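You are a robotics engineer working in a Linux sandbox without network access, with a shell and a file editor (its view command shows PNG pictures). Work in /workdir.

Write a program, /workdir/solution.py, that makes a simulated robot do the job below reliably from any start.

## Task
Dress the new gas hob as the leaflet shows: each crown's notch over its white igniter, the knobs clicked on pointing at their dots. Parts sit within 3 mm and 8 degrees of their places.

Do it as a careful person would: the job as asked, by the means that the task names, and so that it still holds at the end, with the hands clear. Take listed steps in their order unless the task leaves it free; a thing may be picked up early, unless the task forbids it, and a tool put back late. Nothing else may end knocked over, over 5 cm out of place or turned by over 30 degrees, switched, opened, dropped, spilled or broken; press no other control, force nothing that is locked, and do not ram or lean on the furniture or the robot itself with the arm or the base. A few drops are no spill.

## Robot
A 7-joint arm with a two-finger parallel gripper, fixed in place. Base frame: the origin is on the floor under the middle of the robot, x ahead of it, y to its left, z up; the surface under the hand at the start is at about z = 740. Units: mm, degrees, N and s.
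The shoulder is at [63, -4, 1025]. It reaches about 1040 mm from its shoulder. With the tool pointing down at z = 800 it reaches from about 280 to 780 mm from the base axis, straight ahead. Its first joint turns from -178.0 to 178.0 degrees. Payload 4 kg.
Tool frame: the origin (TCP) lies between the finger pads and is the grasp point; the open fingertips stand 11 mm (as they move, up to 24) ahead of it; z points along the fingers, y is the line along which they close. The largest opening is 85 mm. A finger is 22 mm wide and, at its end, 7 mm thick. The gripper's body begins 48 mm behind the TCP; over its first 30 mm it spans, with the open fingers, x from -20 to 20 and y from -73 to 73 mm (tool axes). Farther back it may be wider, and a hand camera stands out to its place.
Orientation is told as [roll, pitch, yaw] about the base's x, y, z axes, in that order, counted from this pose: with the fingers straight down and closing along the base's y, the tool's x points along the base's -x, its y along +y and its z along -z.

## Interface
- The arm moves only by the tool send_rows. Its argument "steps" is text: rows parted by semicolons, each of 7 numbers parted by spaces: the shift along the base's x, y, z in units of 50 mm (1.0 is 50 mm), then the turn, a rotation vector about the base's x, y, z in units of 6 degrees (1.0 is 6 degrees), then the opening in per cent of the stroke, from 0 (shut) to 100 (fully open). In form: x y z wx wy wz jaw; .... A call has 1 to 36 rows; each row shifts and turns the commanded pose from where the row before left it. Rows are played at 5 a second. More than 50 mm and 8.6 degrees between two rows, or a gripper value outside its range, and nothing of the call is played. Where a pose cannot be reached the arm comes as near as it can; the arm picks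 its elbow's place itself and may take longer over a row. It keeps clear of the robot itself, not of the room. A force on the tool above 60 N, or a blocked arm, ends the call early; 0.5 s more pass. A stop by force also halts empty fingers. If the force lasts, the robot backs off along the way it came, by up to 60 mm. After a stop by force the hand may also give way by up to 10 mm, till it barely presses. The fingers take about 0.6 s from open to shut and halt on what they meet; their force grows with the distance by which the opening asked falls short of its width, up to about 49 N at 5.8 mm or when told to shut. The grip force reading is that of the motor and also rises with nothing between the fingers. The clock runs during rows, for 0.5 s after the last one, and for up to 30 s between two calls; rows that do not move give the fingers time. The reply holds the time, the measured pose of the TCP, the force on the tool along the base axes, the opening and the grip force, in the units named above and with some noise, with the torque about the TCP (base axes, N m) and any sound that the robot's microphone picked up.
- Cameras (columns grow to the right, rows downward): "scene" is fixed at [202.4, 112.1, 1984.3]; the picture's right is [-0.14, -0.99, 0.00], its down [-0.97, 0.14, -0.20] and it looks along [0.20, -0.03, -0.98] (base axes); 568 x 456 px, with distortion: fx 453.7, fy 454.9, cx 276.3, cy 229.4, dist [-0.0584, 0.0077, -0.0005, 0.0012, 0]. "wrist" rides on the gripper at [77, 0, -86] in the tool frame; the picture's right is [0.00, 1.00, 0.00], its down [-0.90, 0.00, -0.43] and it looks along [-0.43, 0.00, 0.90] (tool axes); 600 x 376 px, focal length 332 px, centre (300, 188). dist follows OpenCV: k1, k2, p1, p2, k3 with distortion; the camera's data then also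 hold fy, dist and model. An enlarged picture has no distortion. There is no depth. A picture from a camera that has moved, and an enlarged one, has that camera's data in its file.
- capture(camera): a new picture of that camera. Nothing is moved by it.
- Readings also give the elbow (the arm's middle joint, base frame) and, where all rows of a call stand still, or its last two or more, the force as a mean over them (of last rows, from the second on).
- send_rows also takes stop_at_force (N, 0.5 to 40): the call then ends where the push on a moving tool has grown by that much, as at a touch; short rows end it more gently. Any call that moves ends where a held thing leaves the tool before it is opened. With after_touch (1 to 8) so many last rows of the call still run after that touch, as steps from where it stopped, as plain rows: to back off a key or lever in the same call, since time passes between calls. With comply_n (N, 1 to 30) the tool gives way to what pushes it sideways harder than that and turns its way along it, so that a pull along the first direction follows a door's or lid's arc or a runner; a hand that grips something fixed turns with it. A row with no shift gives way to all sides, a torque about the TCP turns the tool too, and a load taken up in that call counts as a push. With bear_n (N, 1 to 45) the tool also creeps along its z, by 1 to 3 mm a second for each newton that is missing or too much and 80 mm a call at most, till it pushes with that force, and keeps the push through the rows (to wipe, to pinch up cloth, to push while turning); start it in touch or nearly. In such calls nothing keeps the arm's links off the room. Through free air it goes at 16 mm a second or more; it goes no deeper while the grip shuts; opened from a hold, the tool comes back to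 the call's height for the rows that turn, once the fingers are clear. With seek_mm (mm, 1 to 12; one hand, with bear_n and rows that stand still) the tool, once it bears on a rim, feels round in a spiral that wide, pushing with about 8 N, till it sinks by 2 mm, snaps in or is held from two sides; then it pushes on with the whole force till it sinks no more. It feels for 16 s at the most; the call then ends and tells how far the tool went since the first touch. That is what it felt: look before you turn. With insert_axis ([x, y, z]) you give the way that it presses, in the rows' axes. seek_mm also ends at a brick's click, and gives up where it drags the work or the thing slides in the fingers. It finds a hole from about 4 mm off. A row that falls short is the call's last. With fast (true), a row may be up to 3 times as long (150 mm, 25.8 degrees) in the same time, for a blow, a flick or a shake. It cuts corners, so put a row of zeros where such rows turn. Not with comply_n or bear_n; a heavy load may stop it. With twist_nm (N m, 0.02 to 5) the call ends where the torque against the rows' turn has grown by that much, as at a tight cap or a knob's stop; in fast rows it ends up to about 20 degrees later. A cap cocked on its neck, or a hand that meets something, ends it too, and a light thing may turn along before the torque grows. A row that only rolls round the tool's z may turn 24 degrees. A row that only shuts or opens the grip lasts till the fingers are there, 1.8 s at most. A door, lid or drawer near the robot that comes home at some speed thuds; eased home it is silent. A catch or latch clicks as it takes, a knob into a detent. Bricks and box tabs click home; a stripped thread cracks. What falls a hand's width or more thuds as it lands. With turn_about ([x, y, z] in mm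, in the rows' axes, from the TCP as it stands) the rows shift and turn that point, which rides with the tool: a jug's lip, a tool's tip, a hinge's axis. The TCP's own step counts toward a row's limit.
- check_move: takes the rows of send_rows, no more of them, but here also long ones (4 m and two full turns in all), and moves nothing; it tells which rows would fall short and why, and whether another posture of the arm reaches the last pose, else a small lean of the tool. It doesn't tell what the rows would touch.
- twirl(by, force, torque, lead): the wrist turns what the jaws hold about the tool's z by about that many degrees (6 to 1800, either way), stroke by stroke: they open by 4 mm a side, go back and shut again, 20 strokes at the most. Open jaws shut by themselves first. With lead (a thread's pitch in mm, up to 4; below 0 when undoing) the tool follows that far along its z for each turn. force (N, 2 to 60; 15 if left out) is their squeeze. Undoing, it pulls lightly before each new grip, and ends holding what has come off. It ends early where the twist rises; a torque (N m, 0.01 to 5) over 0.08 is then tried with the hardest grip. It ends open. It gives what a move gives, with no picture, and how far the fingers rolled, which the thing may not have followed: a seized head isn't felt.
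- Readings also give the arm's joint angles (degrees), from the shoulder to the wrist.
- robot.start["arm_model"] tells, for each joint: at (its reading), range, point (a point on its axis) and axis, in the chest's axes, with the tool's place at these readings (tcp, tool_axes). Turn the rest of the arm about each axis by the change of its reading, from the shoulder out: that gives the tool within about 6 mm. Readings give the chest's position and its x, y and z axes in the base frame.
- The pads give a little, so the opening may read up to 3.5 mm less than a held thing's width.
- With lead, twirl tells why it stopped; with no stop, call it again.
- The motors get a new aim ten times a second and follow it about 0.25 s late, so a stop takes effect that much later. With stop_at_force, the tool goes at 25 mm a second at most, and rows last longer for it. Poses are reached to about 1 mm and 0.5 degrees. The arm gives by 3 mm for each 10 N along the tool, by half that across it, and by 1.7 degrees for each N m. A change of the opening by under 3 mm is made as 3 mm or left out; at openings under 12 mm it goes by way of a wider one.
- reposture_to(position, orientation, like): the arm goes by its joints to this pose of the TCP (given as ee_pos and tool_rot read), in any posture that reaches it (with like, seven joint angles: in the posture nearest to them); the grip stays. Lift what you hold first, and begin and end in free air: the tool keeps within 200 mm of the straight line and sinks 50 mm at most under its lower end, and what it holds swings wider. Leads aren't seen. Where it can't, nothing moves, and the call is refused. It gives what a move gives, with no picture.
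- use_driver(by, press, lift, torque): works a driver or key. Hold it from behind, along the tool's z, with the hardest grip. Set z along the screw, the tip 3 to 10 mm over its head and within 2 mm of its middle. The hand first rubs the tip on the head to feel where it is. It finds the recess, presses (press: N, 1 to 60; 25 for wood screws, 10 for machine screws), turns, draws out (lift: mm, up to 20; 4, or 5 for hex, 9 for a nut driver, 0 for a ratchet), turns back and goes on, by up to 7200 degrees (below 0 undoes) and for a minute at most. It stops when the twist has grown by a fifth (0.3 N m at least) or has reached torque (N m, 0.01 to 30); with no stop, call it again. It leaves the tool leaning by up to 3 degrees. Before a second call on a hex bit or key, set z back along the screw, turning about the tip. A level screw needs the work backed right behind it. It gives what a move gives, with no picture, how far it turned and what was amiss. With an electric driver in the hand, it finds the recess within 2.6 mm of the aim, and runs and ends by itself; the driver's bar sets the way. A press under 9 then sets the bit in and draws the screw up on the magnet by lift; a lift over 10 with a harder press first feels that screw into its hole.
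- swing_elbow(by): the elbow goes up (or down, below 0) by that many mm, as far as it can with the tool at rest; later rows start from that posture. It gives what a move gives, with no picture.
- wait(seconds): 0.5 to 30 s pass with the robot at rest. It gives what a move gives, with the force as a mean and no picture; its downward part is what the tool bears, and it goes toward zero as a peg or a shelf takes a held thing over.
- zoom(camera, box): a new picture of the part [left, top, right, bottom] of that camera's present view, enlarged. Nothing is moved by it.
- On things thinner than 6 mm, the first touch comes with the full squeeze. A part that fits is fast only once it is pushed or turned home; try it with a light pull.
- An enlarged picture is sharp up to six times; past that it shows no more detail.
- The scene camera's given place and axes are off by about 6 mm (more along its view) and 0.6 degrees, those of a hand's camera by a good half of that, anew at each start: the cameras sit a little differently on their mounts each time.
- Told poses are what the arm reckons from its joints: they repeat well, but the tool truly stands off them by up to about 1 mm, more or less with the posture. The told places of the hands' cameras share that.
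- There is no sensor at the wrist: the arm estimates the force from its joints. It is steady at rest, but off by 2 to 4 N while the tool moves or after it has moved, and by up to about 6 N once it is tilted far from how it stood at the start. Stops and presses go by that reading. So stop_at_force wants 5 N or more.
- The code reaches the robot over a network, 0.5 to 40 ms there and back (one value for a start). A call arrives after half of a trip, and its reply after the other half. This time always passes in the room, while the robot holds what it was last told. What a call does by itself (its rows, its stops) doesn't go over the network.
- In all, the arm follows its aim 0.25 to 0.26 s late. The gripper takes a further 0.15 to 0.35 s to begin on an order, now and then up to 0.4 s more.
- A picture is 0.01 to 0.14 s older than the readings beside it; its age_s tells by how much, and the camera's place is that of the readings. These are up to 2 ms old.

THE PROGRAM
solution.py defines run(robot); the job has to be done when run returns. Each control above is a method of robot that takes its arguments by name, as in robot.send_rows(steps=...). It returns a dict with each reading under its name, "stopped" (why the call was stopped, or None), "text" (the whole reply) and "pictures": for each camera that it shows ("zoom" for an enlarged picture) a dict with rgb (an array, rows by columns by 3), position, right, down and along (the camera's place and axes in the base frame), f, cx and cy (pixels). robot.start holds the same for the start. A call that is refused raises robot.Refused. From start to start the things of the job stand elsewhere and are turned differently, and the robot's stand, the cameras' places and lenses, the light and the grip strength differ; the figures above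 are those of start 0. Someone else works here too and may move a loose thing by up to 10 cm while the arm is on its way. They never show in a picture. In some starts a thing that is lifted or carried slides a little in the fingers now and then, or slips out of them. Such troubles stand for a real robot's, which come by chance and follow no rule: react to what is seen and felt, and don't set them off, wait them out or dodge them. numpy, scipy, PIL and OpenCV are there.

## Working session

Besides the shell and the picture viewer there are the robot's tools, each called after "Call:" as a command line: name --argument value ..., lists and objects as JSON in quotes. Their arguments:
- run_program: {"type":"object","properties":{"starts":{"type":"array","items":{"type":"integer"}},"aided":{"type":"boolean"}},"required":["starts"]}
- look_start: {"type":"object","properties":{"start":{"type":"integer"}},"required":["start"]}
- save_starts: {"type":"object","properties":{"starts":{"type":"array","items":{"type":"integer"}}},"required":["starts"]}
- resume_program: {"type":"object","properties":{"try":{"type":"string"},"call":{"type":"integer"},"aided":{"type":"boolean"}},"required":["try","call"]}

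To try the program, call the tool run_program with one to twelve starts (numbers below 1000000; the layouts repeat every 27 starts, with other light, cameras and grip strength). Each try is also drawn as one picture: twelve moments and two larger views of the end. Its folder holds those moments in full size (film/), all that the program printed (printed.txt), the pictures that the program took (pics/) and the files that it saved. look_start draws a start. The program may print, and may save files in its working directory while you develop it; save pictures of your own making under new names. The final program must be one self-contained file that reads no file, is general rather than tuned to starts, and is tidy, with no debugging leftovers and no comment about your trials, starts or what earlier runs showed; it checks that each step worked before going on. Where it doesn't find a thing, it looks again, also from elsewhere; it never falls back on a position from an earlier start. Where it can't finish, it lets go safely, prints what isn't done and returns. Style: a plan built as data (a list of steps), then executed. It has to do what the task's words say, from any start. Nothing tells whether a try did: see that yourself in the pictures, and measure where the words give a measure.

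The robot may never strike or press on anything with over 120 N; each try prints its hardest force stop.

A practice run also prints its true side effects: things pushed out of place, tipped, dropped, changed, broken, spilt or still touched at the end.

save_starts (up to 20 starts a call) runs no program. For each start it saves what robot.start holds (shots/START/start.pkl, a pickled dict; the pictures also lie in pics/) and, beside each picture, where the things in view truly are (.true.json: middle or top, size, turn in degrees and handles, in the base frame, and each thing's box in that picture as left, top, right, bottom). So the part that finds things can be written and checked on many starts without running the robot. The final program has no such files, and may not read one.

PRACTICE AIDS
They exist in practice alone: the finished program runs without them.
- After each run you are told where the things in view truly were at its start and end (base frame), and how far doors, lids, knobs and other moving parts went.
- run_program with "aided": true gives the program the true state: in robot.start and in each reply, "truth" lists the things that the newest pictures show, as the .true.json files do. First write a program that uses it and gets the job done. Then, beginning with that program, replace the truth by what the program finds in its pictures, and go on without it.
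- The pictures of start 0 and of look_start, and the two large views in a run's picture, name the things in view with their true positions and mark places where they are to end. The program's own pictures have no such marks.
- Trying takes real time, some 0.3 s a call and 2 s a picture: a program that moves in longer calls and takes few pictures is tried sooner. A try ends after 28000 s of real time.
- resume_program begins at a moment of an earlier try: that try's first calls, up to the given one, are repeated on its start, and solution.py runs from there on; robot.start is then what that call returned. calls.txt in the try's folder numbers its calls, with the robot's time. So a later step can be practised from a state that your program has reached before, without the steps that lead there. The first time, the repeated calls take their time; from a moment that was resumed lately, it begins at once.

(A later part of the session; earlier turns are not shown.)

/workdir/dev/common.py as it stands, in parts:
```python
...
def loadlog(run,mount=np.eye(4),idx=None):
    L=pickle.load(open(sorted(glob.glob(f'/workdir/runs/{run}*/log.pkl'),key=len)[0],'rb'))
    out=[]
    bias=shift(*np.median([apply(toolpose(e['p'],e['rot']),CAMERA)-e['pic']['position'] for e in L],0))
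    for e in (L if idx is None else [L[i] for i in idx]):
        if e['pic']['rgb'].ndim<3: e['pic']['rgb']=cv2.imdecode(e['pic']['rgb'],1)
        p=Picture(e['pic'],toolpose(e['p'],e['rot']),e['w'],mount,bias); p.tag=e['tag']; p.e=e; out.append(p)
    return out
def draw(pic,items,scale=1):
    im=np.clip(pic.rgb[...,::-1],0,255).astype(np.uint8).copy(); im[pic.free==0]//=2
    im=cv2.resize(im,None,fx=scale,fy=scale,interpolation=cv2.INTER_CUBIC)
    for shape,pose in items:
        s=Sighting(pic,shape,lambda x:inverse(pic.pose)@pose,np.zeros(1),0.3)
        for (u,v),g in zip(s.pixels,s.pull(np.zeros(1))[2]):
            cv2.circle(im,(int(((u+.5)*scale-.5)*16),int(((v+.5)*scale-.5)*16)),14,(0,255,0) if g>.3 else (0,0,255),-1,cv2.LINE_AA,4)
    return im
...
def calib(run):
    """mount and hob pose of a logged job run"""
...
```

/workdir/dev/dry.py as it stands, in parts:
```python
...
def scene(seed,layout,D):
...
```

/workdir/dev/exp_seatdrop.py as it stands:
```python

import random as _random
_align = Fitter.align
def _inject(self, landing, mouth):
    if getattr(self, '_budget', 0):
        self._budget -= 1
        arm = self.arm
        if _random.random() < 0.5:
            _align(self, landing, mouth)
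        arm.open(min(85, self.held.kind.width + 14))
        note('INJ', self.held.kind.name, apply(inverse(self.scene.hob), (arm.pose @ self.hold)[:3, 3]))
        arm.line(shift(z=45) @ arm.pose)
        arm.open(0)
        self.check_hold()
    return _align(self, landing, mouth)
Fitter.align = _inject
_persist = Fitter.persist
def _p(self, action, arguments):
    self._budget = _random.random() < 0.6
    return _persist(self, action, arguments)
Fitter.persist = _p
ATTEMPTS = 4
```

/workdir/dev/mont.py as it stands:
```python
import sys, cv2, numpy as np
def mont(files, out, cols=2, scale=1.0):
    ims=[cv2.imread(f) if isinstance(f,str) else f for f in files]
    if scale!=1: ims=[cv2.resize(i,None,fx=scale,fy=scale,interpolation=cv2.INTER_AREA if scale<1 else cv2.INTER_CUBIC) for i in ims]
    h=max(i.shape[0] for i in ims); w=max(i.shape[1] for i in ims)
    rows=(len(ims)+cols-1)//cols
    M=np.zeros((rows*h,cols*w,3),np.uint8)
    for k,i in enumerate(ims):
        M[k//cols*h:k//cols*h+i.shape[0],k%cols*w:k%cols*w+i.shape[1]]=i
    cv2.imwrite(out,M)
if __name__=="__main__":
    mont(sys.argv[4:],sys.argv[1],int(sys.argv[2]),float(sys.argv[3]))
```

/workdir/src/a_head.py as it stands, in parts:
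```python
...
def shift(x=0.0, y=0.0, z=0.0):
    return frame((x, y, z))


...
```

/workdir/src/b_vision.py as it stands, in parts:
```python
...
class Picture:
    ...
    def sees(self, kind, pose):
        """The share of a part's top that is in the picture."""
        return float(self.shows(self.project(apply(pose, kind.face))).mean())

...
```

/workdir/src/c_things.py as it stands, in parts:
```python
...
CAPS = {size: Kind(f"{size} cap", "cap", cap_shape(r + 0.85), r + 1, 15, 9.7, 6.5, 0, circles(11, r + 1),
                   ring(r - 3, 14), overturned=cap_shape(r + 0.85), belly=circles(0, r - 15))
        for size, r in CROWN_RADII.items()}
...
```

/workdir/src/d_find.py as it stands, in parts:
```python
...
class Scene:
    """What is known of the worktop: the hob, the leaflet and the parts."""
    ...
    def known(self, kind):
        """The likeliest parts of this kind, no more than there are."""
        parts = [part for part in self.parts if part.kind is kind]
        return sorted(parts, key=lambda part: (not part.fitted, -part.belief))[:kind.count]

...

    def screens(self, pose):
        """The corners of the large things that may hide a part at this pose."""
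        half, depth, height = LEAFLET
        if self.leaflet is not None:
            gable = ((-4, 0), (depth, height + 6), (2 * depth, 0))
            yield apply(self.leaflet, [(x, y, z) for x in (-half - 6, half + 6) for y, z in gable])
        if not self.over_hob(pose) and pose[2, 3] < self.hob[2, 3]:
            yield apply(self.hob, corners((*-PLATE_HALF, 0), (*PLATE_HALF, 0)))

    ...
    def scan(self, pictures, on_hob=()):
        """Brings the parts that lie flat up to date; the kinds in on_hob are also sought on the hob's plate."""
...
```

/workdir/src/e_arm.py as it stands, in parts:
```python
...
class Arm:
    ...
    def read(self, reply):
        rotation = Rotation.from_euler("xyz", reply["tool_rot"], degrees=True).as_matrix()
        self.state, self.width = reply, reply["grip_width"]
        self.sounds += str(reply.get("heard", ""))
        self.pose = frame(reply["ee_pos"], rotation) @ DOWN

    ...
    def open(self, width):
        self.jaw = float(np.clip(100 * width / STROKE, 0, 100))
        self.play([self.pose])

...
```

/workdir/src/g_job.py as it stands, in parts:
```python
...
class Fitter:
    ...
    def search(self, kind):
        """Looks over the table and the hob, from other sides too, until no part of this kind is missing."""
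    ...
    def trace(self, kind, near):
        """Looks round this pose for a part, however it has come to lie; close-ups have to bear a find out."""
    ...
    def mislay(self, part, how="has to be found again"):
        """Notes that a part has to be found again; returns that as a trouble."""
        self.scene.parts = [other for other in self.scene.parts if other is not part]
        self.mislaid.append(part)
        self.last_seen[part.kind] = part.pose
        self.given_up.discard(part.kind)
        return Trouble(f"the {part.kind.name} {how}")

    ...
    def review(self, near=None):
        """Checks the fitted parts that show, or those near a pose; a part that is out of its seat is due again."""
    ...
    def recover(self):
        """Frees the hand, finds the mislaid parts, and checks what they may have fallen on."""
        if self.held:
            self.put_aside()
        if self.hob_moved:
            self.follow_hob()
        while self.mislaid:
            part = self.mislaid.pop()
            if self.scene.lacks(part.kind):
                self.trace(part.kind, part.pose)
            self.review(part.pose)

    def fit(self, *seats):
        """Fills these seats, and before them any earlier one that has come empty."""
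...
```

```bash
cd /workdir; awk '/INJ medium cap/{f=1} f{print; n++} n>22{exit}' runs/026_start35/trace.txt | cut -c1-150; grep -m1 '# hob' runs/026_start35/trace.txt; cat dev/common.py dev/show.py; cat dev/m22.py | head -40
```

```text
   # INJ medium cap [177.89, 46.41, 41.84]
255 525.0 send 5  [534.8, -147.0, 896.7] [0.2, 0.2, 149.9] F [0.7, -0.6, -1.4] w 70.4 q [-8, 34, 14, 90, -9, 58, -5]  
256 526.6 send 1  [534.8, -147.0, 896.5] [0.2, 0.2, 149.9] F [0.6, -0.6, -1.3] w 0.0 q [-8, 34, 14, 90, -9, 58, -5]  {'mean force': [0.65, -0.65, -1.3
   # slip [535.44, -147.48, 870.36]
   # TROUBLE the medium cap slipped out of the fingers
257 528.3 send 6  [534.9, -146.9, 936.5] [0.2, 0.2, 149.9] F [1.4, -0.4, -1.3] w 0.0 q [-8, 31, 14, 86, -8, 64, -6]  
258 530.7 send 9  [504.2, 28.1, 907.8] [0.1, 24.8, -176.4] F [1.5, 0.9, -0.3] w 85.2 q [6, 16, 3, 124, -3, 15, 3]  
259 capture 111
260 zoom 112
   #    hob_in [0.04, -0.05, -0.12, 0.01] 0.48 822
   # REVIEWED small cap 0.37 -0.53 0.05 0.0 0.93 
261 532.8 send 7  [505.6, -139.0, 894.0] [-0.1, 25.0, 162.8] F [0.5, 1.5, 0.4] w 85.2 q [-14, 20, 4, 122, -8, 13, 8]  
262 capture 113
263 zoom 114
   #    hob_in [0.28, -0.3, 0.25, -0.02] 0.54 677
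   # REVIEWED medium crown 1.43 4.1 0.66 0.02 0.26 
264 535.8 send 11  [512.2, -169.9, 893.7] [0.3, 25.0, -137.4] F [0.6, 1.8, -1.2] w 85.2 q [-62, 36, -40, 102, -2, 40, 74]  
265 538.2 repo 1  [512.1, -169.9, 893.9] [0.4, 24.9, -137.3] F [0.7, 1.5, -0.6] w 85.2 q [-37, 30, -1, 104, -34, 46, 102]  
266 capture 115
267 zoom 116
   #    hob_in [-0.04, 0.03, 0.14, 0.0] 0.52 784
   # REVIEWED medium crown 1.7 4.31 0.27 0.0 0.25 
268 542.5 send 18  [528.9, -117.0, 893.8] [0.2, 24.9, 102.6] F [0.2, 0.0, 1.3] w 85.2 q [45, 53, 78, 104, -40, 51, -35]  
   # hob [489.62, 30.28, 783.9] -90.06 touch 783.9 mount [1.13, -1.46, -0.93] 0.53
import glob, pickle, json, sys
for f in sorted(glob.glob('/workdir/src/*.py')): exec(compile(open(f).read(),f,'exec'))
np.set_printoptions(precision=2,suppress=True,linewidth=200)
from mont import mont
DOWN_=np.diag([-1.,1.,-1.])
def toolpose(p,rot): return frame(p,Rotation.from_euler('xyz',rot,degrees=True).as_matrix()@DOWN_)
def loadlog(run,mount=np.eye(4),idx=None):
    L=pickle.load(open(sorted(glob.glob(f'/workdir/runs/{run}*/log.pkl'),key=len)[0],'rb'))
    out=[]
    bias=shift(*np.median([apply(toolpose(e['p'],e['rot']),CAMERA)-e['pic']['position'] for e in L],0))
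    for e in (L if idx is None else [L[i] for i in idx]):
        if e['pic']['rgb'].ndim<3: e['pic']['rgb']=cv2.imdecode(e['pic']['rgb'],1)
        p=Picture(e['pic'],toolpose(e['p'],e['rot']),e['w'],mount,bias); p.tag=e['tag']; p.e=e; out.append(p)
    return out
def draw(pic,items,scale=1):
    im=np.clip(pic.rgb[...,::-1],0,255).astype(np.uint8).copy(); im[pic.free==0]//=2
    im=cv2.resize(im,None,fx=scale,fy=scale,interpolation=cv2.INTER_CUBIC)
    for shape,pose in items:
        s=Sighting(pic,shape,lambda x:inverse(pic.pose)@pose,np.zeros(1),0.3)
        for (u,v),g in zip(s.pixels,s.pull(np.zeros(1))[2]):
            cv2.circle(im,(int(((u+.5)*scale-.5)*16),int(((v+.5)*scale-.5)*16)),14,(0,255,0) if g>.3 else (0,0,255),-1,cv2.LINE_AA,4)
    return im
def heat(views,rr,zz,at=(0,0)):
    """edge response of circles (r,z); views: (pic,pose)"""
    H=np.zeros((len(zz),len(rr)))
    a=np.linspace(0,2*np.pi,90,endpoint=False)
    for pic,pose in views:
        gx=cv2.Sobel(pic.log,cv2.CV_32F,1,0)/4; gy=cv2.Sobel(pic.log,cv2.CV_32F,0,1)/4
        for i,z in enumerate(zz):
            P=np.stack([at[0]+rr[:,None]*np.cos(a),at[1]+rr[:,None]*np.sin(a),np.full((len(rr),90),z)],-1)
            px=pic.project(apply(pose,P)); t=np.roll(px,-1,1)-np.roll(px,1,1); t/=np.linalg.norm(t,axis=-1,keepdims=True)+1e-9
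            g=np.linalg.norm(sample(gx,px)*t[...,1:]-sample(gy,px)*t[...,:1],axis=-1)*pic.shows(px)
            H[i]+=np.sqrt(g).mean(1)
    return H
def peaks_(H,rr,zz,n=8):
    from scipy.ndimage import maximum_filter
    ii=np.argwhere(H==maximum_filter(H,5)); ii=sorted(ii,key=lambda k:-H[k[0],k[1]])[:n]
    return ' '.join('(%.2f,%.2f:%.2f)'%(rr[j],zz[i],H[i,j]) for i,j in ii)
def dimfit(build,d,free,pv,doubt,slacks,x=None,dd=1.5):
    """pv: list of (pic, place(x)); fits x and dims"""
    d={k:v+1.234e-4*(i+1) for i,(k,v) in enumerate(d.items())}; n=len(doubt); x=np.zeros(n) if x is None else x.copy()
    prior=np.diag(np.r_[1/np.array(doubt,float)**2,np.full(len(free),1/dd**2)])
    for slack in slacks:
        S=build(d); dP=[]
        for k in free:
            S2=build({**d,k:d[k]+1e-6}); dP.append((S2.points-S.points)/1e-6)
        sts=[]
        for pic,place in pv:
            s=Sighting(pic,S,place,x,slack)
            if not len(s.points): continue
            idx=np.array([np.flatnonzero((S.points==q).all(1))[0] for q in s.points])
            pr=lambda Q:pic.project(apply(place(x),Q),np.eye(4))
            run=pr(s.points+.1*S.tangents[idx])-s.pixels; nn=run[:,::-1]*[1,-1]/np.linalg.norm(run,axis=1,keepdims=True)
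            s.slopes=np.c_[s.slopes,np.stack([((pr(s.points+1e-3*q[idx])-s.pixels)*nn).sum(1)/1e-3 for q in dP],1)]
            sts.append(s)
        ch=np.zeros(n+len(free))
        for _ in range(10):
            M=prior.copy(); v=-prior@np.r_[x,np.zeros(len(free))]
            for s in sts:
                aim,t,_=s.pull(ch); W=s.slopes.T*(t/(t+.25)/(2*s.spread[:,0])**2); M+=W@s.slopes; v+=W@aim
            ch=np.linalg.solve(M,v)
        x=x+ch[:n]
        for k,c in zip(free,ch[n:]): d[k]+=c
    return x,d,np.concatenate([s.pull(ch)[2] for s in sts]).mean()
def pd(d): print({k:round(float(v),2) for k,v in d.items()})

def calib(run):
    """mount and hob pose of a logged job run"""
    import re
    d=sorted(glob.glob(f'/workdir/runs/{run}*/trace.txt'),key=len)[0]; tr=open(d).read().split('\n')
    i=[k for k,l in enumerate(tr) if l.startswith('   # hob [')][0]
    v=[float(x) for x in re.findall(r'-?\d+\.?\d*',tr[i])]
    n=sum(' capture ' in l for l in tr[:i])
    hob,m,_=calibrate(loadlog(run,idx=range(n-6,n)),shift(*v[:3])@turn(z=v[3]),0.05)
    return hob,m
def note(*a): print('   #',*[np.round(x,2).tolist() if isinstance(x,(np.ndarray,float,tuple)) else x for x in a])
from common import *
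run=sys.argv[1]; idx=[int(i) for i in sys.argv[4:]]
P=loadlog(run,idx=idx)
mont([p.rgb[...,::-1].astype(np.uint8) for p in P],'/workdir/dev/a.png',int(sys.argv[2]),float(sys.argv[3]))
from common import *
import time
hob,P=pickle.load(open('rim.pkl','rb')); W,P=P[:3],P[3:]
kind=CROWNS['small']; S=Scene(hob,W); S.scan(W); print(len(S.parts)); S.parts=[p for p in S.parts if p.kind not in (kind,CROWNS['large'])]
near=shift(585,-206,816); t=time.time()
sus=S.suspects(P,kind,near); print(time.time()-t)
for q in sus: print(q.centre[:3,3],round(lean(q.pose)),round(q.belief,2))
q=sus[0]; S.add(q); g,c=best_grip(S,q,righting_grips(q,740)); print(c,g and (lean(q.pose@g.tool@DOWN),lean(g.tool@DOWN),g.handicap)); print(dragging(S,q))
S.parts.remove(q)
hob,m=calib('020_start11'); tr=open('../runs/020_start11/trace.txt').read().split('\n')
caps=[int(l.split()[-1]) for l in tr if ' capture ' in l or ' zoom ' in l]; zs={int(l.split()[-1]) for l in tr if ' zoom ' in l}
idx=[i for i in caps if i>=36 and i not in zs and i+1 not in zs]; print(len(idx))
for j in (0,3,6,18,27):
    P=loadlog('020_start11',m,idx=idx[j:j+3]); p=P[1].pose; c=p[:3,3]+p[:3,2]*320
    k=[kind,KNOB,CAPS['small'],BEZEL][j//3%4]
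    print(k.name,c.round(),[(q.centre[:3,3].round().tolist(),round(lean(q.pose)),round(q.belief,2)) for q in S.suspects(P,k,shift(*c))],flush=True)
```

```bash
cd /workdir; grep -h '# parts' runs/02[0-6]*/trace.txt | sort | uniq -c; grep '# choose\|# parts' runs/026_start35/trace.txt | cut -c1-120; cat > dev/m23.py <<'E'
from common import *
run='026_start35'
hob,m=calib(run); tr=open(f'../runs/{run}/trace.txt').read().split('\n')
i=[k for k,l in enumerate(tr) if l.startswith('   # hob [')][0]; n=sum(' capture ' in l for l in tr[:i])
W=loadlog(run,m,idx=range(n-6,n-3)); S=Scene(hob,W); S.scan(W)
for p in S.parts: print(p.kind.name,p.pose[:3,3],round(p.belief,2))
# confirm pictures: the capture just before a second 'choose'
for k,l in enumerate(tr):
    if ' capture ' in l and '# choose' in tr[k+1]:
        j=int(l.split()[-1]); P=loadlog(run,m,idx=[j]); S.scan(P)
        print(j,tr[k+1][:60],[(p.kind.name,p.pose[:2,3].round().tolist(),round(p.belief,2)) for p in S.parts if p.kind.family=='cap'])
E
cd dev; python m23.py
```

```text
      2    # parts 13 leaflet True
     14    # parts 15 leaflet True
   # parts 15 leaflet True
   # choose large crown [521.12, -324.65, 739.9] 76.0 60 0 True 36.47
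   # choose large crown [521.77, -325.46, 739.9] 76.0 60 0 True 36.47
   # choose large crown [535.19, 208.56, 783.9] -89.97 -70 0 True 57.92
   # choose large crown [535.59, 208.45, 783.9] -89.97 -70 0 True 57.91
   # choose small crown [611.57, -365.92, 739.9] 58.0 -60 0 True 48.34
   # choose small crown [611.38, -365.63, 739.9] 60.0 -70 0 True 48.18
   # choose small crown [535.78, 30.35, 783.9] -89.76 -80 8 True 70.5
   # choose small crown [536.58, 30.27, 783.9] -89.76 -80 8 True 70.5
   # choose medium crown [379.89, -316.71, 739.9] 62.0 120 0 True 44.31
   # choose medium crown [379.79, -317.03, 739.9] 64.0 -60 0 True 44.22
   # choose medium crown [535.19, -147.88, 783.9] -92.36 -100 8 True 65.31
   # choose medium crown [535.59, -148.16, 783.9] -92.36 -110 0 True 65.42
   # choose large cap [575.7, -486.41, 739.9] 0.0 150 8 True 20.11
   # choose large cap [575.86, -486.1, 739.9] 0.0 150 8 True 20.11
   # choose small cap [777.8, -485.61, 739.9] 0.0 150 32 True 39.79
   # choose small cap [778.22, -485.21, 739.9] 0.0 150 32 True 39.82
   # choose medium cap [390.1, -416.39, 739.9] 0.0 120 0 True 15.98
   # choose medium cap [390.97, -415.03, 739.9] 0.0 120 0 True 15.99
large crown [ 521.43 -324.61  739.89] 0.9
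knob [ 684.73 -258.82  739.89] 0.88
knob [ 671.15 -193.97  739.89] 0.87
medium crown [ 379.34 -315.88  739.89] 0.85
knob [ 678.14 -387.56  739.89] 0.81
small crown [ 611.26 -365.23  739.89] 0.79
pan support [689.84 447.82 739.89] 0.72
bezel [695.97 -23.59 739.89] 0.71
bezel [707.98  58.14 739.89] 0.71
pan support [435.09 486.94 739.89] 0.67
bezel [ 680.19 -116.55  739.89] 0.67
large cap [ 575.47 -485.19  739.89] 0.63
pan support [832.23 233.47 739.89] 0.6
medium cap [ 391.12 -414.52  739.89] 0.54
small cap [ 776.77 -485.17  739.89] 0.51
7    # choose large crown [521.77, -325.46, 739.9] 76.0 60 0 T [('medium cap', [391.0, -415.0], 0.82), ('large cap', [576.0, -487.0], 0.79), ('small cap', [777.0, -485.0], 0.51)]
19    # choose large crown [535.59, 208.45, 783.9] -89.97 -70 0 [('medium cap', [391.0, -415.0], 0.82), ('large cap', [576.0, -487.0], 0.79), ('small cap', [777.0, -485.0], 0.51)]
30    # choose small crown [611.38, -365.63, 739.9] 60.0 -70 0  [('medium cap', [391.0, -415.0], 0.82), ('large cap', [576.0, -486.0], 0.73), ('small cap', [777.0, -485.0], 0.51)]
48    # choose small crown [536.58, 30.27, 783.9] -89.76 -80 8  [('medium cap', [391.0, -415.0], 0.82), ('large cap', [576.0, -486.0], 0.73), ('small cap', [777.0, -485.0], 0.51)]
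61    # choose medium crown [379.79, -317.03, 739.9] 64.0 -60 0 [('medium cap', [391.0, -416.0], 0.78), ('large cap', [576.0, -486.0], 0.73), ('small cap', [777.0, -485.0], 0.51)]
75    # choose medium crown [535.59, -148.16, 783.9] -92.36 -11 [('medium cap', [390.0, -416.0], 0.85), ('large cap', [576.0, -486.0], 0.73), ('small cap', [777.0, -485.0], 0.51)]
86    # choose large cap [575.86, -486.1, 739.9] 0.0 150 8 True [('medium cap', [390.0, -416.0], 0.85), ('large cap', [576.0, -486.0], 0.79), ('small cap', [778.0, -486.0], 0.77)]
97    # choose small cap [778.22, -485.21, 739.9] 0.0 150 32 Tr [('medium cap', [390.0, -416.0], 0.85), ('large cap', [576.0, -486.0], 0.79), ('small cap', [779.0, -485.0], 0.78)]
108    # choose medium cap [390.97, -415.03, 739.9] 0.0 120 0 Tr [('medium cap', [391.0, -415.0], 0.8), ('large cap', [576.0, -486.0], 0.79), ('small cap', [779.0, -485.0], 0.78), ('medium cap', [265.0, -303.0], 0.56)]
```

```bash
cd /workdir/dev; cat > m24.py <<'E'
from common import *
run='026_start35'
hob,m=calib(run)
P=loadlog(run,m,idx=[108])
im=draw(P[0],[(CAPS['medium'].shape,shift(265,-303,739.9)),(CAPS['medium'].shape,shift(391,-415,739.9))],2)
cv2.imwrite('a.png',im); print(P[0].sees(CAPS['medium'],shift(265,-303,739.9)))
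E
python m24.py
```

```text
0.4722222222222222
```

View /workdir/dev/a.png

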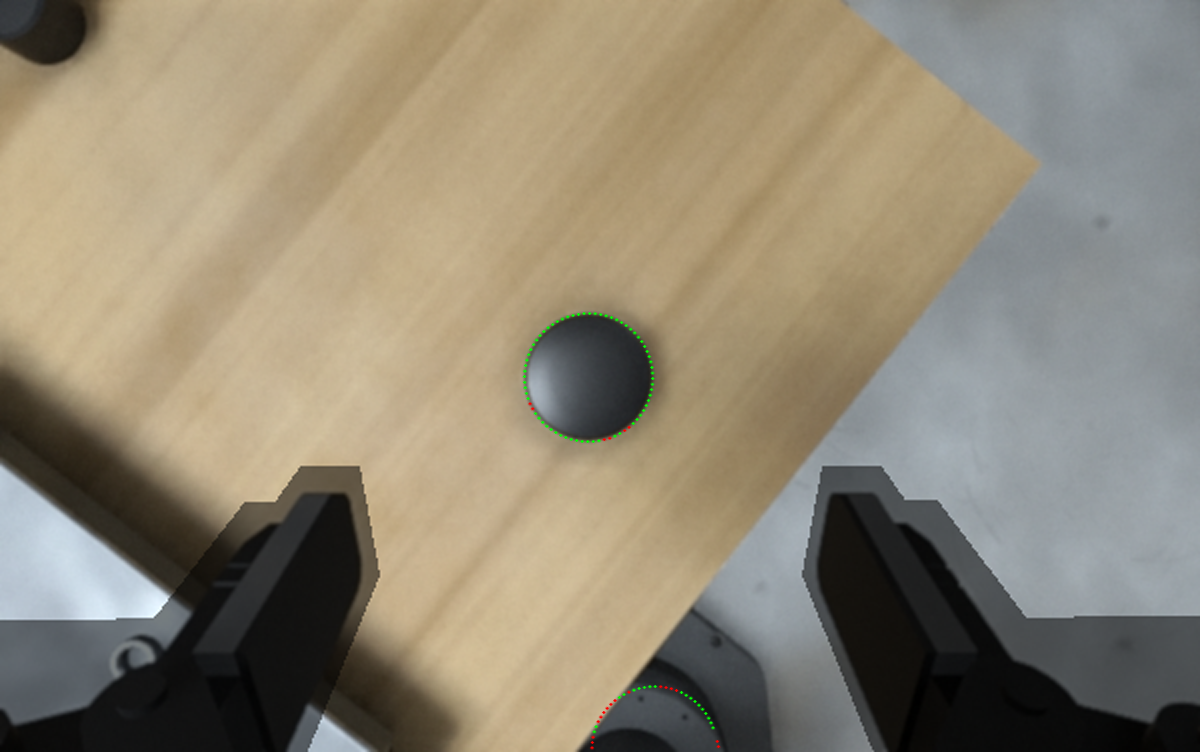

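```bash
cd /workdir; python - <<'E'
def sub(f,a,b):
    s=open(f).read(); assert s.count(a)==1,(f,a,s.count(a)); open(f,'w').write(s.replace(a,b))
sub('src/d_find.py','''    def screens(self, pose):''','''    def forget(self, part):
        """Strikes a part off, and with it the doubtful finds that would stand in for it."""
        kept = [other for other in self.known(part.kind) if other is not part]
        self.parts = [other for other in self.parts if other.kind is not part.kind or other in kept]

    def screens(self, pose):''')
sub('src/g_job.py','''        self.scene.parts = [other for other in self.scene.parts if other is not part]
''','''        self.scene.forget(part)
''')
sub('src/g_job.py','''                self.trace(part.kind, part.pose)
            self.review(part.pose)
''','''                self.trace(part.kind, part.pose)
            self.search(part.kind)
            self.review(part.pose)
''')
E
grep -h 'REVIEWED pan' runs/026*/trace.txt; cat src/*.py dev/hook.py dev/exp_seatdrop.py > solution.py; python -c "import solution"
```

```text
   # REVIEWED pan support 1.03 0.11 0.22 0.06 0.88 
   # REVIEWED pan support 1.26 0.12 0.24 0.2 0.86 
   # REVIEWED pan support 1.21 -0.05 0.29 0.03 0.85 
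   # REVIEWED pan support 0.93 0.21 0.2 0.2 0.85 
   # REVIEWED pan support 0.95 0.17 0.21 0.06 0.87 
   # REVIEWED pan support 0.53 -0.03 0.27 0.23 0.89 
   # REVIEWED pan support 0.7 0.27 0.26 0.09 0.9 
   # REVIEWED pan support 0.81 0.28 0.26 0.06 0.93 
   # REVIEWED pan support 0.69 -0.08 0.28 0.12 0.9 
```

Call:
run_program --starts '[35,33,36]' --aided true

```text
start 35: the program ran to its end; ended at 1820 s after 963 calls; force stops 0; side effects: none; picture: runs/027_start35/film.png
truly, at the start (base frame, mm): large burner crown middle [522.0, -325.0, 749.0], turned 77.0 degrees; small burner crown middle [612.0, -366.0, 749.0], turned 58.0 degrees; medium burner crown middle [380.0, -317.0, 749.0], turned 63.0 degrees; large burner cap middle [576.0, -487.0, 747.0], turned -17.0 degrees; small burner cap middle [779.0, -485.0, 747.0], turned -16.0 degrees; medium burner cap middle [391.0, -416.0, 747.0], turned -178.0 degrees; brass knob bezel middle [708.0, 58.0, 744.0], turned -144.0 degrees; brass knob bezel middle [696.0, -24.0, 744.0], turned -90.0 degrees; brass knob bezel middle [681.0, -117.0, 744.0], turned -108.0 degrees; pan support middle [434.0, 487.0, 763.0], turned 107.0 degrees; pan support middle [690.0, 448.0, 763.0], turned 177.0 degrees; pan support middle [833.0, 234.0, 763.0], turned -90.0 degrees; hob knob middle [671.0, -195.0, 752.0], turned 97.0 degrees; hob knob middle [685.0, -259.0, 752.0], turned -14.0 degrees; hob knob middle [679.0, -388.0, 752.0], turned -98.0 degrees
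truly, at the end (base frame, mm): large burner crown middle [536.0, 209.0, 794.0], turned -90.0 degrees; medium burner crown middle [537.0, -148.0, 794.0], turned -89.0 degrees; large burner cap middle [536.0, 208.0, 805.0], turned 41.0 degrees; small burner cap middle [537.0, 30.0, 805.0], turned 69.0 degrees; medium burner cap middle [537.0, -149.0, 805.0], turned -147.0 degrees; brass knob bezel middle [390.0, 30.0, 788.0], turned -138.0 degrees; brass knob bezel middle [391.0, -55.0, 788.0], turned -104.0 degrees; brass knob bezel middle [390.0, 115.0, 788.0], turned -78.0 degrees; pan support middle [537.0, 209.0, 807.0], turned 90.0 degrees; pan support middle [537.0, -148.0, 807.0], turned 180.0 degrees; pan support middle [537.0, 30.0, 807.0], turned -90.0 degrees; hob knob middle [390.0, -55.0, 805.0], turned -92.0 degrees; hob knob middle [390.0, 30.0, 805.0], turned -90.0 degrees; hob knob middle [390.0, 115.0, 805.0], turned -88.0 degrees; gas hob middle [491.0, 30.0, 772.0], turned -90.0 degrees
the large crown slipped out of the fingers; trying again
the small crown slipped out of the fingers; trying again
the medium crown slipped out of the fingers; trying again
the large cap slipped out of the fingers; trying again
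the small cap slipped out of the fingers; trying again
the medium cap slipped out of the fingers; trying again
the bezel slipped out of the fingers; trying again
the bezel slipped out of the fingers; trying again
the bezel slipped out of the fingers; trying again
the bezel slipped out of the fingers; trying again
the knob slipped out of the fingers; trying again
the knob slipped out of the fingers; trying again
the knob slipped out of the fingers; trying again
the pan support slipped out of the fingers; trying again
The hob is dressed.

start 33: the program ran to its end; ended at 1889 s after 906 calls; force stops 0; side effects: none; picture: runs/027_start33/film.png
truly, at the start (base frame, mm): large burner crown middle [417.0, -435.0, 749.0], turned 141.0 degrees; small burner crown middle [511.0, -380.0, 749.0], turned 53.0 degrees; medium burner crown middle [295.0, -433.0, 749.0], turned 81.0 degrees; large burner cap middle [444.0, -539.0, 747.0], turned -115.0 degrees; small burner cap middle [717.0, -553.0, 747.0], turned -166.0 degrees; medium burner cap middle [617.0, -488.0, 747.0], turned -145.0 degrees; brass knob bezel middle [667.0, 29.0, 744.0], turned -40.0 degrees; brass knob bezel middle [669.0, -93.0, 744.0], turned -3.0 degrees; brass knob bezel middle [634.0, 171.0, 744.0], turned 42.0 degrees; pan support middle [384.0, 370.0, 763.0], turned 93.0 degrees; pan support middle [578.0, 444.0, 763.0], turned 2.0 degrees; pan support middle [821.0, 212.0, 763.0], turned 169.0 degrees; hob knob middle [691.0, -259.0, 752.0], turned -176.0 degrees; hob knob middle [641.0, -367.0, 752.0], turned -157.0 degrees; hob knob middle [799.0, -429.0, 752.0], turned 143.0 degrees; gas hob middle [440.0, -20.0, 772.0], turned -90.0 degrees
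truly, at the end (base frame, mm): large burner crown middle [487.0, 158.0, 794.0], turned -90.0 degrees; medium burner crown middle [487.0, -198.0, 794.0], turned -90.0 degrees; large burner cap middle [487.0, 158.0, 805.0], turned -25.0 degrees; small burner cap middle [486.0, -20.0, 805.0], turned 168.0 degrees; medium burner cap middle [487.0, -199.0, 805.0], turned -147.0 degrees; brass knob bezel middle [340.0, -105.0, 788.0], turned -115.0 degrees; brass knob bezel middle [341.0, -20.0, 788.0], turned 32.0 degrees; brass knob bezel middle [340.0, 65.0, 788.0], turned 40.0 degrees; pan support middle [384.0, 370.0, 763.0], turned 93.0 degrees; pan support middle [578.0, 444.0, 763.0], turned 2.0 degrees; pan support middle [821.0, 212.0, 763.0], turned 169.0 degrees; hob knob middle [595.0, -78.0, 758.0], turned -23.0 degrees; hob knob middle [340.0, 65.0, 805.0], turned -90.0 degrees; hob knob middle [340.0, -20.0, 805.0], turned -90.0 degrees; gas hob middle [440.0, -20.0, 772.0], turned -90.0 degrees
the large crown slipped out of the fingers; trying again
the small crown slipped out of the fingers; trying again
the medium crown slipped out of the fingers; trying again
the small cap slipped out of the fingers; trying again
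the medium cap slipped out of the fingers; trying again
the bezel slipped out of the fingers; trying again
the bezel slipped out of the fingers; trying again
the knob slipped out of the fingers; trying again
the knob slipped out of the fingers; trying again
the knob lies where it can't be gripped; trying again
the knob lies where it can't be gripped; trying again
the knob lies where it can't be gripped; trying again
the knob lies where it can't be gripped; trying again
Stopped: a step hasn't worked in 4 attempts. Not done:
- click a knob onto the right spindle, pointing at its dot
- stand a pan support over the large burner
- stand a pan support over the small burner
- stand a pan support over the medium burner
- check the finished hob

start 36: the program ran to its end; ended at 437 s after 190 calls; force stops 0; side effects: none; picture: runs/027_start36/film.png
truly, at the start (base frame, mm): large burner crown middle [434.0, -313.0, 749.0], turned -89.0 degrees; small burner crown middle [520.0, -365.0, 749.0], turned 46.0 degrees; medium burner crown middle [425.0, -414.0, 749.0], turned 125.0 degrees; large burner cap middle [597.0, -463.0, 747.0], turned -70.0 degrees; small burner cap middle [524.0, -573.0, 747.0], turned 101.0 degrees; medium burner cap middle [390.0, -527.0, 747.0], turned 11.0 degrees; brass knob bezel middle [675.0, 54.0, 744.0], turned 117.0 degrees; brass knob bezel middle [689.0, -36.0, 744.0], turned 22.0 degrees; brass knob bezel middle [701.0, -277.0, 744.0], turned -25.0 degrees; pan support middle [355.0, 497.0, 763.0], turned -91.0 degrees; pan support middle [680.0, 477.0, 763.0], turned -7.0 degrees; pan support middle [779.0, 239.0, 763.0], turned 23.0 degrees; hob knob middle [699.0, -177.0, 752.0], turned 153.0 degrees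; hob knob middle [624.0, -334.0, 752.0], turned 33.0 degrees; hob knob middle [805.0, -414.0, 752.0], turned -101.0 degrees; gas hob middle [441.0, 30.0, 772.0], turned -90.0 degrees
truly, at the end (base frame, mm): large burner crown middle [486.0, 208.0, 794.0], turned -90.0 degrees; small burner crown middle [486.0, 29.0, 794.0], turned -91.0 degrees; medium burner crown middle [486.0, -148.0, 794.0], turned -90.0 degrees; large burner cap middle [597.0, -463.0, 747.0], turned -70.0 degrees; small burner cap middle [524.0, -573.0, 747.0], turned 101.0 degrees; medium burner cap middle [390.0, -527.0, 747.0], turned 11.0 degrees; brass knob bezel middle [675.0, 54.0, 744.0], turned 117.0 degrees; brass knob bezel middle [689.0, -36.0, 744.0], turned 22.0 degrees; brass knob bezel middle [701.0, -277.0, 744.0], turned -25.0 degrees; pan support middle [355.0, 497.0, 763.0], turned -91.0 degrees; pan support middle [680.0, 477.0, 763.0], turned -7.0 degrees; pan support middle [779.0, 239.0, 763.0], turned 23.0 degrees; hob knob middle [699.0, -177.0, 752.0], turned 153.0 degrees; hob knob middle [624.0, -334.0, 752.0], turned 33.0 degrees; hob knob middle [805.0, -414.0, 752.0], turned -101.0 degrees; gas hob middle [441.0, 30.0, 772.0], turned -90.0 degrees
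the large crown slipped out of the fingers; trying again
the medium crown slipped out of the fingers; trying again
the medium crown is no longer where it was; trying again
the medium crown is no longer where it was; trying again
the medium crown is no longer where it was; trying again
Stopped: a step hasn't worked in 4 attempts. Not done:
- set the medium crown on its burner, notch over the igniter
- lay the large cap on its crown
- lay the small cap on its crown
- lay the medium cap on its crown
- lay a bezel round the left spindle
- lay a bezel round the middle spindle
- lay a bezel round the right spindle
- click a knob onto the left spindle, pointing at its dot
- click a knob onto the middle spindle, pointing at its dot
- click a knob onto the right spindle, pointing at its dot
- stand a pan support over the large burner
- stand a pan support over the small burner
- stand a pan support over the medium burner
- check the finished hob
```

```bash
cd /workdir; awk '/INJ medium crown/{f=1} f{print}' runs/027_start36/trace.txt | grep -v ' send \| repo ' | cut -c1-150 | head -70; echo ======; grep -n 'INJ knob' runs/027_start33/trace.txt; tac runs/027_start33/trace.txt | awk '{print} /INJ knob/{exit}' | tac | grep '#\|bear\|stop_at' | cut -c1-260 | head -50
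```

```text
   # INJ medium crown [177.83, 45.85, 31.49]
   # slip [485.91, -147.41, 860.91]
   # TROUBLE the medium crown slipped out of the fingers
114 capture 44
116 capture 45
118 capture 46
   # suspect medium crown [485.93, -147.52, 799.66] 1.18 1.03
120 capture 47
121 zoom 48
123 capture 49
124 zoom 50
126 capture 51
127 zoom 52
   # traced medium crown [485.97, -147.36, 799.51] -89.97 0.23 1.15
129 capture 53
130 zoom 54
   #    hob_in [-0.16, 0.02, -0.0, 0.01] 0.5 1131
   # REVIEWED small crown 0.83 0.53 0.64 0.01 0.84 
   # choose medium crown [485.68, -147.49, 784.08] -89.97 -110 8 True 64.87
132 capture 55
   # choose medium crown [485.92, -147.33, 784.08] -89.97 -110 8 True 64.87
134 capture 56
135 zoom 57
   #    mark 0.14
   # pick sight [485.94, -147.38, 784.51] -96.19 0.0
   # TROUBLE the medium crown is no longer where it was
139 capture 58
141 capture 59
144 capture 60
   # suspect medium crown [485.87, -147.5, 798.44] 0.8 1.05
147 capture 61
148 zoom 62
150 capture 63
151 zoom 64
154 capture 65
155 zoom 66
   # traced medium crown [485.89, -147.52, 799.4] -89.97 0.32 1.14
157 capture 67
158 zoom 68
   #    hob_in [0.07, -0.05, 0.05, 0.02] 0.5 1124
   # REVIEWED small crown 0.74 0.53 0.65 0.02 0.84 
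   # choose medium crown [485.81, -147.51, 784.08] -89.97 -110 8 True 64.87
161 capture 69
   # choose medium crown [485.93, -147.32, 784.08] -89.97 -110 8 True 64.87
163 capture 70
164 zoom 71
   #    mark 0.19
   # pick sight [485.55, -147.19, 784.5] -107.59 0.0
   # TROUBLE the medium crown is no longer where it was
167 capture 72
169 capture 73
171 capture 74
   # suspect medium crown [485.87, -147.45, 799.41] 0.19 1.05
173 capture 75
174 zoom 76
176 capture 77
177 zoom 78
179 capture 79
180 zoom 80
   # traced medium crown [485.88, -147.55, 799.22] -89.97 0.38 1.14
182 capture 81
183 zoom 82
   #    hob_in [-0.03, 0.03, 0.13, 0.01] 0.49 1131
   # REVIEWED small crown 0.72 0.47 0.65 0.01 0.85 
   # choose medium crown [485.69, -147.37, 784.08] -89.97 -110 8 True 64.87
185 capture 83
   # choose medium crown [485.9, -147.19, 784.08] -89.97 -110 8 True 64.87
187 capture 84
188 zoom 85
   #    mark 0.17
======
975:   # INJ knob [0.36, -99.83, 26.25]
   # INJ knob [0.36, -99.83, 26.25]
   # slip [340.14, -20.62, 856.09]
   # TROUBLE the knob slipped out of the fingers
   # suspect knob [340.07, -20.11, 808.06] 0.9 1.01
   # traced knob [340.45, -20.26, 807.29] -88.37 0.9 1.18
   #    mark 1.1
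   #    hob_in [0.31, 0.43, 0.14, -0.01] 0.61 603
   # REVIEWED knob 0.17 -0.16 0.16 0.02 0.95 
   #    hob_in [0.33, 0.32, -0.05, 0.01] 0.62 480
   # REVIEWED bezel 0.26 -0.99 1.34 0.0 0.93 
   #    hob_in [0.04, 0.43, 0.16, 0.01] 0.57 822
   # REVIEWED small cap 0.27 0.02 0.07 0.0 0.93 
   # choose knob [340.4, -20.44, 795.29] -88.37 -90 1 True 3.76
   # choose knob [340.4, -20.44, 795.29] -88.37 -90 1 True 3.76
   #    mark 1.1
   # pick sight [340.63, -20.04, 795.36] -88.11 0.81
679 1389.3 send 8 {'stop_at_force': 8} [340.6, -19.3, 827.4] [0.4, -0.2, -177.8] F [-2.4, -0.1, -1.1] w 49.2 q [-3, 20, 1, 134, 0, 26, 6]  
   # gripped 36.0 [[-0.01, -0.08, -0.35], [0.05, -0.08, -0.31]]
   #    mark 1.3
   #    hold [[-0.06, 0.41, -0.28], [-0.02, -0.36, 0.05]] 0.73
   #    hob_in [0.78, 0.49, 0.1, 0.03] 0.8 484
   #    miss 0.11 33.96 0.3 0.1
   #    mark 1.3
   #    hold [[0.19, 0.01, 0.31], [0.09, 0.02, 0.12]] 0.77
   #    hob_in [0.31, 0.45, -0.23, 0.02] 0.8 464
   #    miss 0.26 16.69 0.6 0.24
688 1397.9 send 8 {'stop_at_force': 12} [340.2, -20.0, 827.7] [0.4, -0.2, 179.8] F [-2.3, 1.1, 1.1] w 36.0 q [-2, 20, 2, 134, -1, 26, 5] stopped in row 8: the force on the tool changed by as much as was asked; the commanded pose now lies on the ro {'stopped in
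   #    mark 1.3
   #    hold [[-0.14, -0.04, -0.33], [-0.14, -0.08, 0.02]] 0.81
   #    hob_in [0.37, 0.3, 0.13, 0.05] 0.8 364
   # lowered 0.26 1.22 0.33 0.27 [-2.3, 1.1, 1.1] 
   #    mark 1.1
   #    hob_in [0.51, 0.29, -0.05, 0.03] 0.77 502
   # PLACED knob 0.07 0.37 0.09 0.0 0.82 snap
   # drag [30.0, 0.0, 0.0]
   # TROUBLE the knob lies where it can't be gripped
   # suspect knob [592.61, -79.08, 752.94] 158.1 0.36
   # suspect knob [499.14, -22.97, 819.11] 161.39 0.34
   # suspect knob [591.25, -81.26, 767.95] 136.64 0.33
   # search knob
   # search knob
   # search knob
   # suspect knob [594.18, -77.44, 758.31] 90.28 0.52
   # traced knob [594.8, -77.45, 758.65] -74.99 89.54 0.6
   #    hob_in [0.35, 0.14, -0.12, 0.03] 0.59 646
   # REVIEWED medium cap 0.81 -0.54 0.16 0.0 0.94 snap
   #    hob_in [0.1, 0.4, 0.06, 0.0] 0.58 824
   # REVIEWED small cap 0.34 0.18 0.07 0.0 0.92 snap
   # drag [30.0, 0.0, 0.0]
   # TROUBLE the knob lies where it can't be gripped
```

```bash
cd /workdir; grep -n '# INJ\|# slip\|traced knob\|# drag\|suspect knob' runs/027_start33/trace.txt | cut -c1-120 | sed -n '12,40p'; awk '/suspect knob \[594.18/{f=1} f{print; n++} n>14{exit}' runs/027_start33/trace.txt | cut -c1-130; awk '/# drag/{c++} c==2{print; n++} n>6{exit}' runs/027_start33/trace.txt | cut -c1-200
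```

```text
570:   # slip [341.26, 65.11, 841.63]
658:   # INJ bezel [0.03, -100.27, 28.27]
661:   # slip [340.0, -20.69, 858.91]
835:   # slip [676.51, -252.54, 826.99]
846:   # suspect knob [567.23, -287.06, 789.32] 89.78 0.3
893:   # suspect knob [566.93, -286.74, 789.01] 99.56 0.34
913:   # suspect knob [593.92, -77.42, 757.53] 90.62 0.55
925:   # traced knob [594.95, -77.64, 757.67] -75.21 89.59 0.6
975:   # INJ knob [0.36, -99.83, 26.25]
978:   # slip [340.14, -20.62, 856.09]
987:   # suspect knob [340.07, -20.11, 808.06] 0.9 1.01
997:   # traced knob [340.45, -20.26, 807.29] -88.37 0.9 1.18
1063:   # drag [30.0, 0.0, 0.0]
1072:   # suspect knob [592.61, -79.08, 752.94] 158.1 0.36
1083:   # suspect knob [499.14, -22.97, 819.11] 161.39 0.34
1095:   # suspect knob [591.25, -81.26, 767.95] 136.64 0.33
1142:   # suspect knob [594.18, -77.44, 758.31] 90.28 0.52
1153:   # traced knob [594.8, -77.45, 758.65] -74.99 89.54 0.6
1164:   # drag [30.0, 0.0, 0.0]
1175:   # suspect knob [498.12, -22.98, 818.25] 161.35 0.35
1187:   # suspect knob [594.33, -78.69, 759.75] 127.78 0.34
1199:   # suspect knob [572.79, -108.06, 792.07] 84.97 0.32
1246:   # suspect knob [594.25, -77.45, 757.89] 89.32 0.52
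1257:   # traced knob [594.81, -77.33, 757.96] -82.81 89.35 0.62
1268:   # drag [30.0, 0.0, 0.0]
1279:   # suspect knob [594.28, -77.58, 758.12] 88.67 0.54
1291:   # traced knob [594.93, -77.52, 757.79] -67.93 89.59 0.61
1302:   # drag [30.0, 0.0, 0.0]
   # suspect knob [594.18, -77.44, 758.31] 90.28 0.52
773 1590.7 send 24  [593.9, -80.7, 892.1] [0.2, 9.8, 86.7] F [-1.0, -0.1, -1.0] w 85.2 q [11, 40, 25, 81, -7, 61, -82]  
774 capture 357
775 zoom 358
776 1594.1 send 14  [596.8, -78.4, 891.2] [0.0, 10.2, 171.5] F [-1.6, 0.7, -1.4] w 85.2 q [-11, 33, -4, 92, 3, 45, -2]  
777 capture 359
778 zoom 360
779 1597.5 send 14  [594.4, -74.7, 891.1] [0.0, 10.1, -103.1] F [-0.5, -1.1, -0.9] w 85.2 q [-32, 44, -33, 80, 14, 61, 77]  
780 1599.6 repo 1  [594.3, -74.9, 891.3] [-0.1, 10.1, -103.1] F [0.0, 0.7, -1.0] w 85.2 q [-15, 39, -2, 81, -10, 61, 96]  
781 capture 361
782 zoom 362
   # traced knob [594.8, -77.45, 758.65] -74.99 89.54 0.6
783 1603.9 send 16  [457.8, -184.7, 908.4] [0.0, 25.1, 155.0] F [-0.2, -0.4, -0.5] w 85.2 q [-4, 15, 25, 126, -28, 16, 27]  
784 capture 363
785 zoom 364
   # drag [30.0, 0.0, 0.0]
   # TROUBLE the knob lies where it can't be gripped
789 1607.9 send 6  [454.4, -19.0, 947.7] [0.4, 24.9, 177.3] F [-1.4, 0.3, -1.5] w 85.2 q [24, 5, 29, 129, -6, 22, 7]  
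790 1611.4 send 15  [598.4, -90.9, 950.7] [-0.3, 10.2, 87.9] F [-3.2, -0.1, -1.1] w 85.2 q [22, 42, 49, 76, -22, 71, -67]  
791 1614.4 repo 1  [598.6, -90.8, 951.0] [-0.4, 10.0, 87.9] F [-1.8, 0.9, -0.7] w 85.2 q [-4, 36, -1, 75, 11, 69, -92]  
792 capture 367
793 1617.7 send 14  [623.1, -69.7, 950.3] [0.3, 10.4, 172.8] F [-1.6, -0.5, -0.4] w 85.2 q [-22, 35, -26, 81, 18, 58, -14]  
```

```bash
cd /workdir; sed -n '822,840p' runs/027_start33/trace.txt | cut -c1-220; cd dev; python show.py 027_start33 3 0.9 357 359 361 358 360 362
```

```text
525 capture 243
   # choose knob [691.39, -258.52, 740.68] -176.0 -90 0 True 7.26
526 1023.0 send 12  [691.7, -258.3, 837.8] [-0.2, 0.1, 93.8] F [-1.3, -1.3, -0.6] w 49.2 q [-13, 64, 31, 41, -28, 80, -53]  
527 capture 244
528 zoom 245
   #    mark 1.1
   # pick sight [691.48, -258.74, 740.89] -175.94 0.91
529 1024.6 send 5  [691.6, -259.0, 805.0] [0.1, 0.3, 94.2] F [-0.7, -0.5, 0.4] w 49.2 q [-13, 66, 31, 42, -28, 76, -52]  
530 1026.9 send 9 {'stop_at_force': 8} [691.1, -258.5, 772.5] [-0.1, -0.2, 94.1] F [0.0, -1.0, 0.3] w 49.2 q [-13, 68, 30, 44, -29, 73, -51]  
531 1028.5 send 1  [691.4, -258.8, 772.7] [-0.1, -0.2, 94.1] F [-0.5, -0.4, -0.7] w 36.0 q [-13, 68, 30, 44, -29, 73, -51]  {'mean force': [-0.38, -0.51, -0.5]}
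   # gripped 36.0 [[0.08, 0.06, 0.18], [-0.21, 0.09, -0.04]]
532 1030.2 send 6  [691.3, -259.4, 823.1] [-0.1, -0.2, 94.1] F [-0.8, 0.7, -0.8] w 36.0 q [-14, 65, 30, 41, -28, 78, -52]  
533 1032.1 send 25  [676.4, -252.6, 858.8] [-0.2, -0.2, 94.1] F [-1.2, -0.8, 0.5] w 0.0 q [-12, 60, 30, 46, -27, 79, -52] stopped in row 6: the held thing left the tool; the commanded pose is now the measured one {'stopp
   # slip [676.51, -252.54, 826.99]
   # TROUBLE the knob slipped out of the fingers
534 1033.8 send 6  [676.3, -252.5, 898.9] [-0.2, -0.2, 94.1] F [-1.2, -0.4, -1.3] w 0.0 q [-13, 58, 30, 42, -26, 84, -53]  
535 1035.5 send 6  [669.0, -276.1, 951.4] [0.1, 10.0, 72.8] F [-1.2, 0.4, -0.4] w 85.2 q [-10, 58, 39, 35, -22, 91, -76]  
536 1038.0 repo 1  [668.5, -276.5, 951.1] [0.1, 10.1, 72.8] F [-1.6, -0.4, 0.1] w 85.2 q [-20, 56, -1, 34, 11, 89, -88]  
537 capture 246
```

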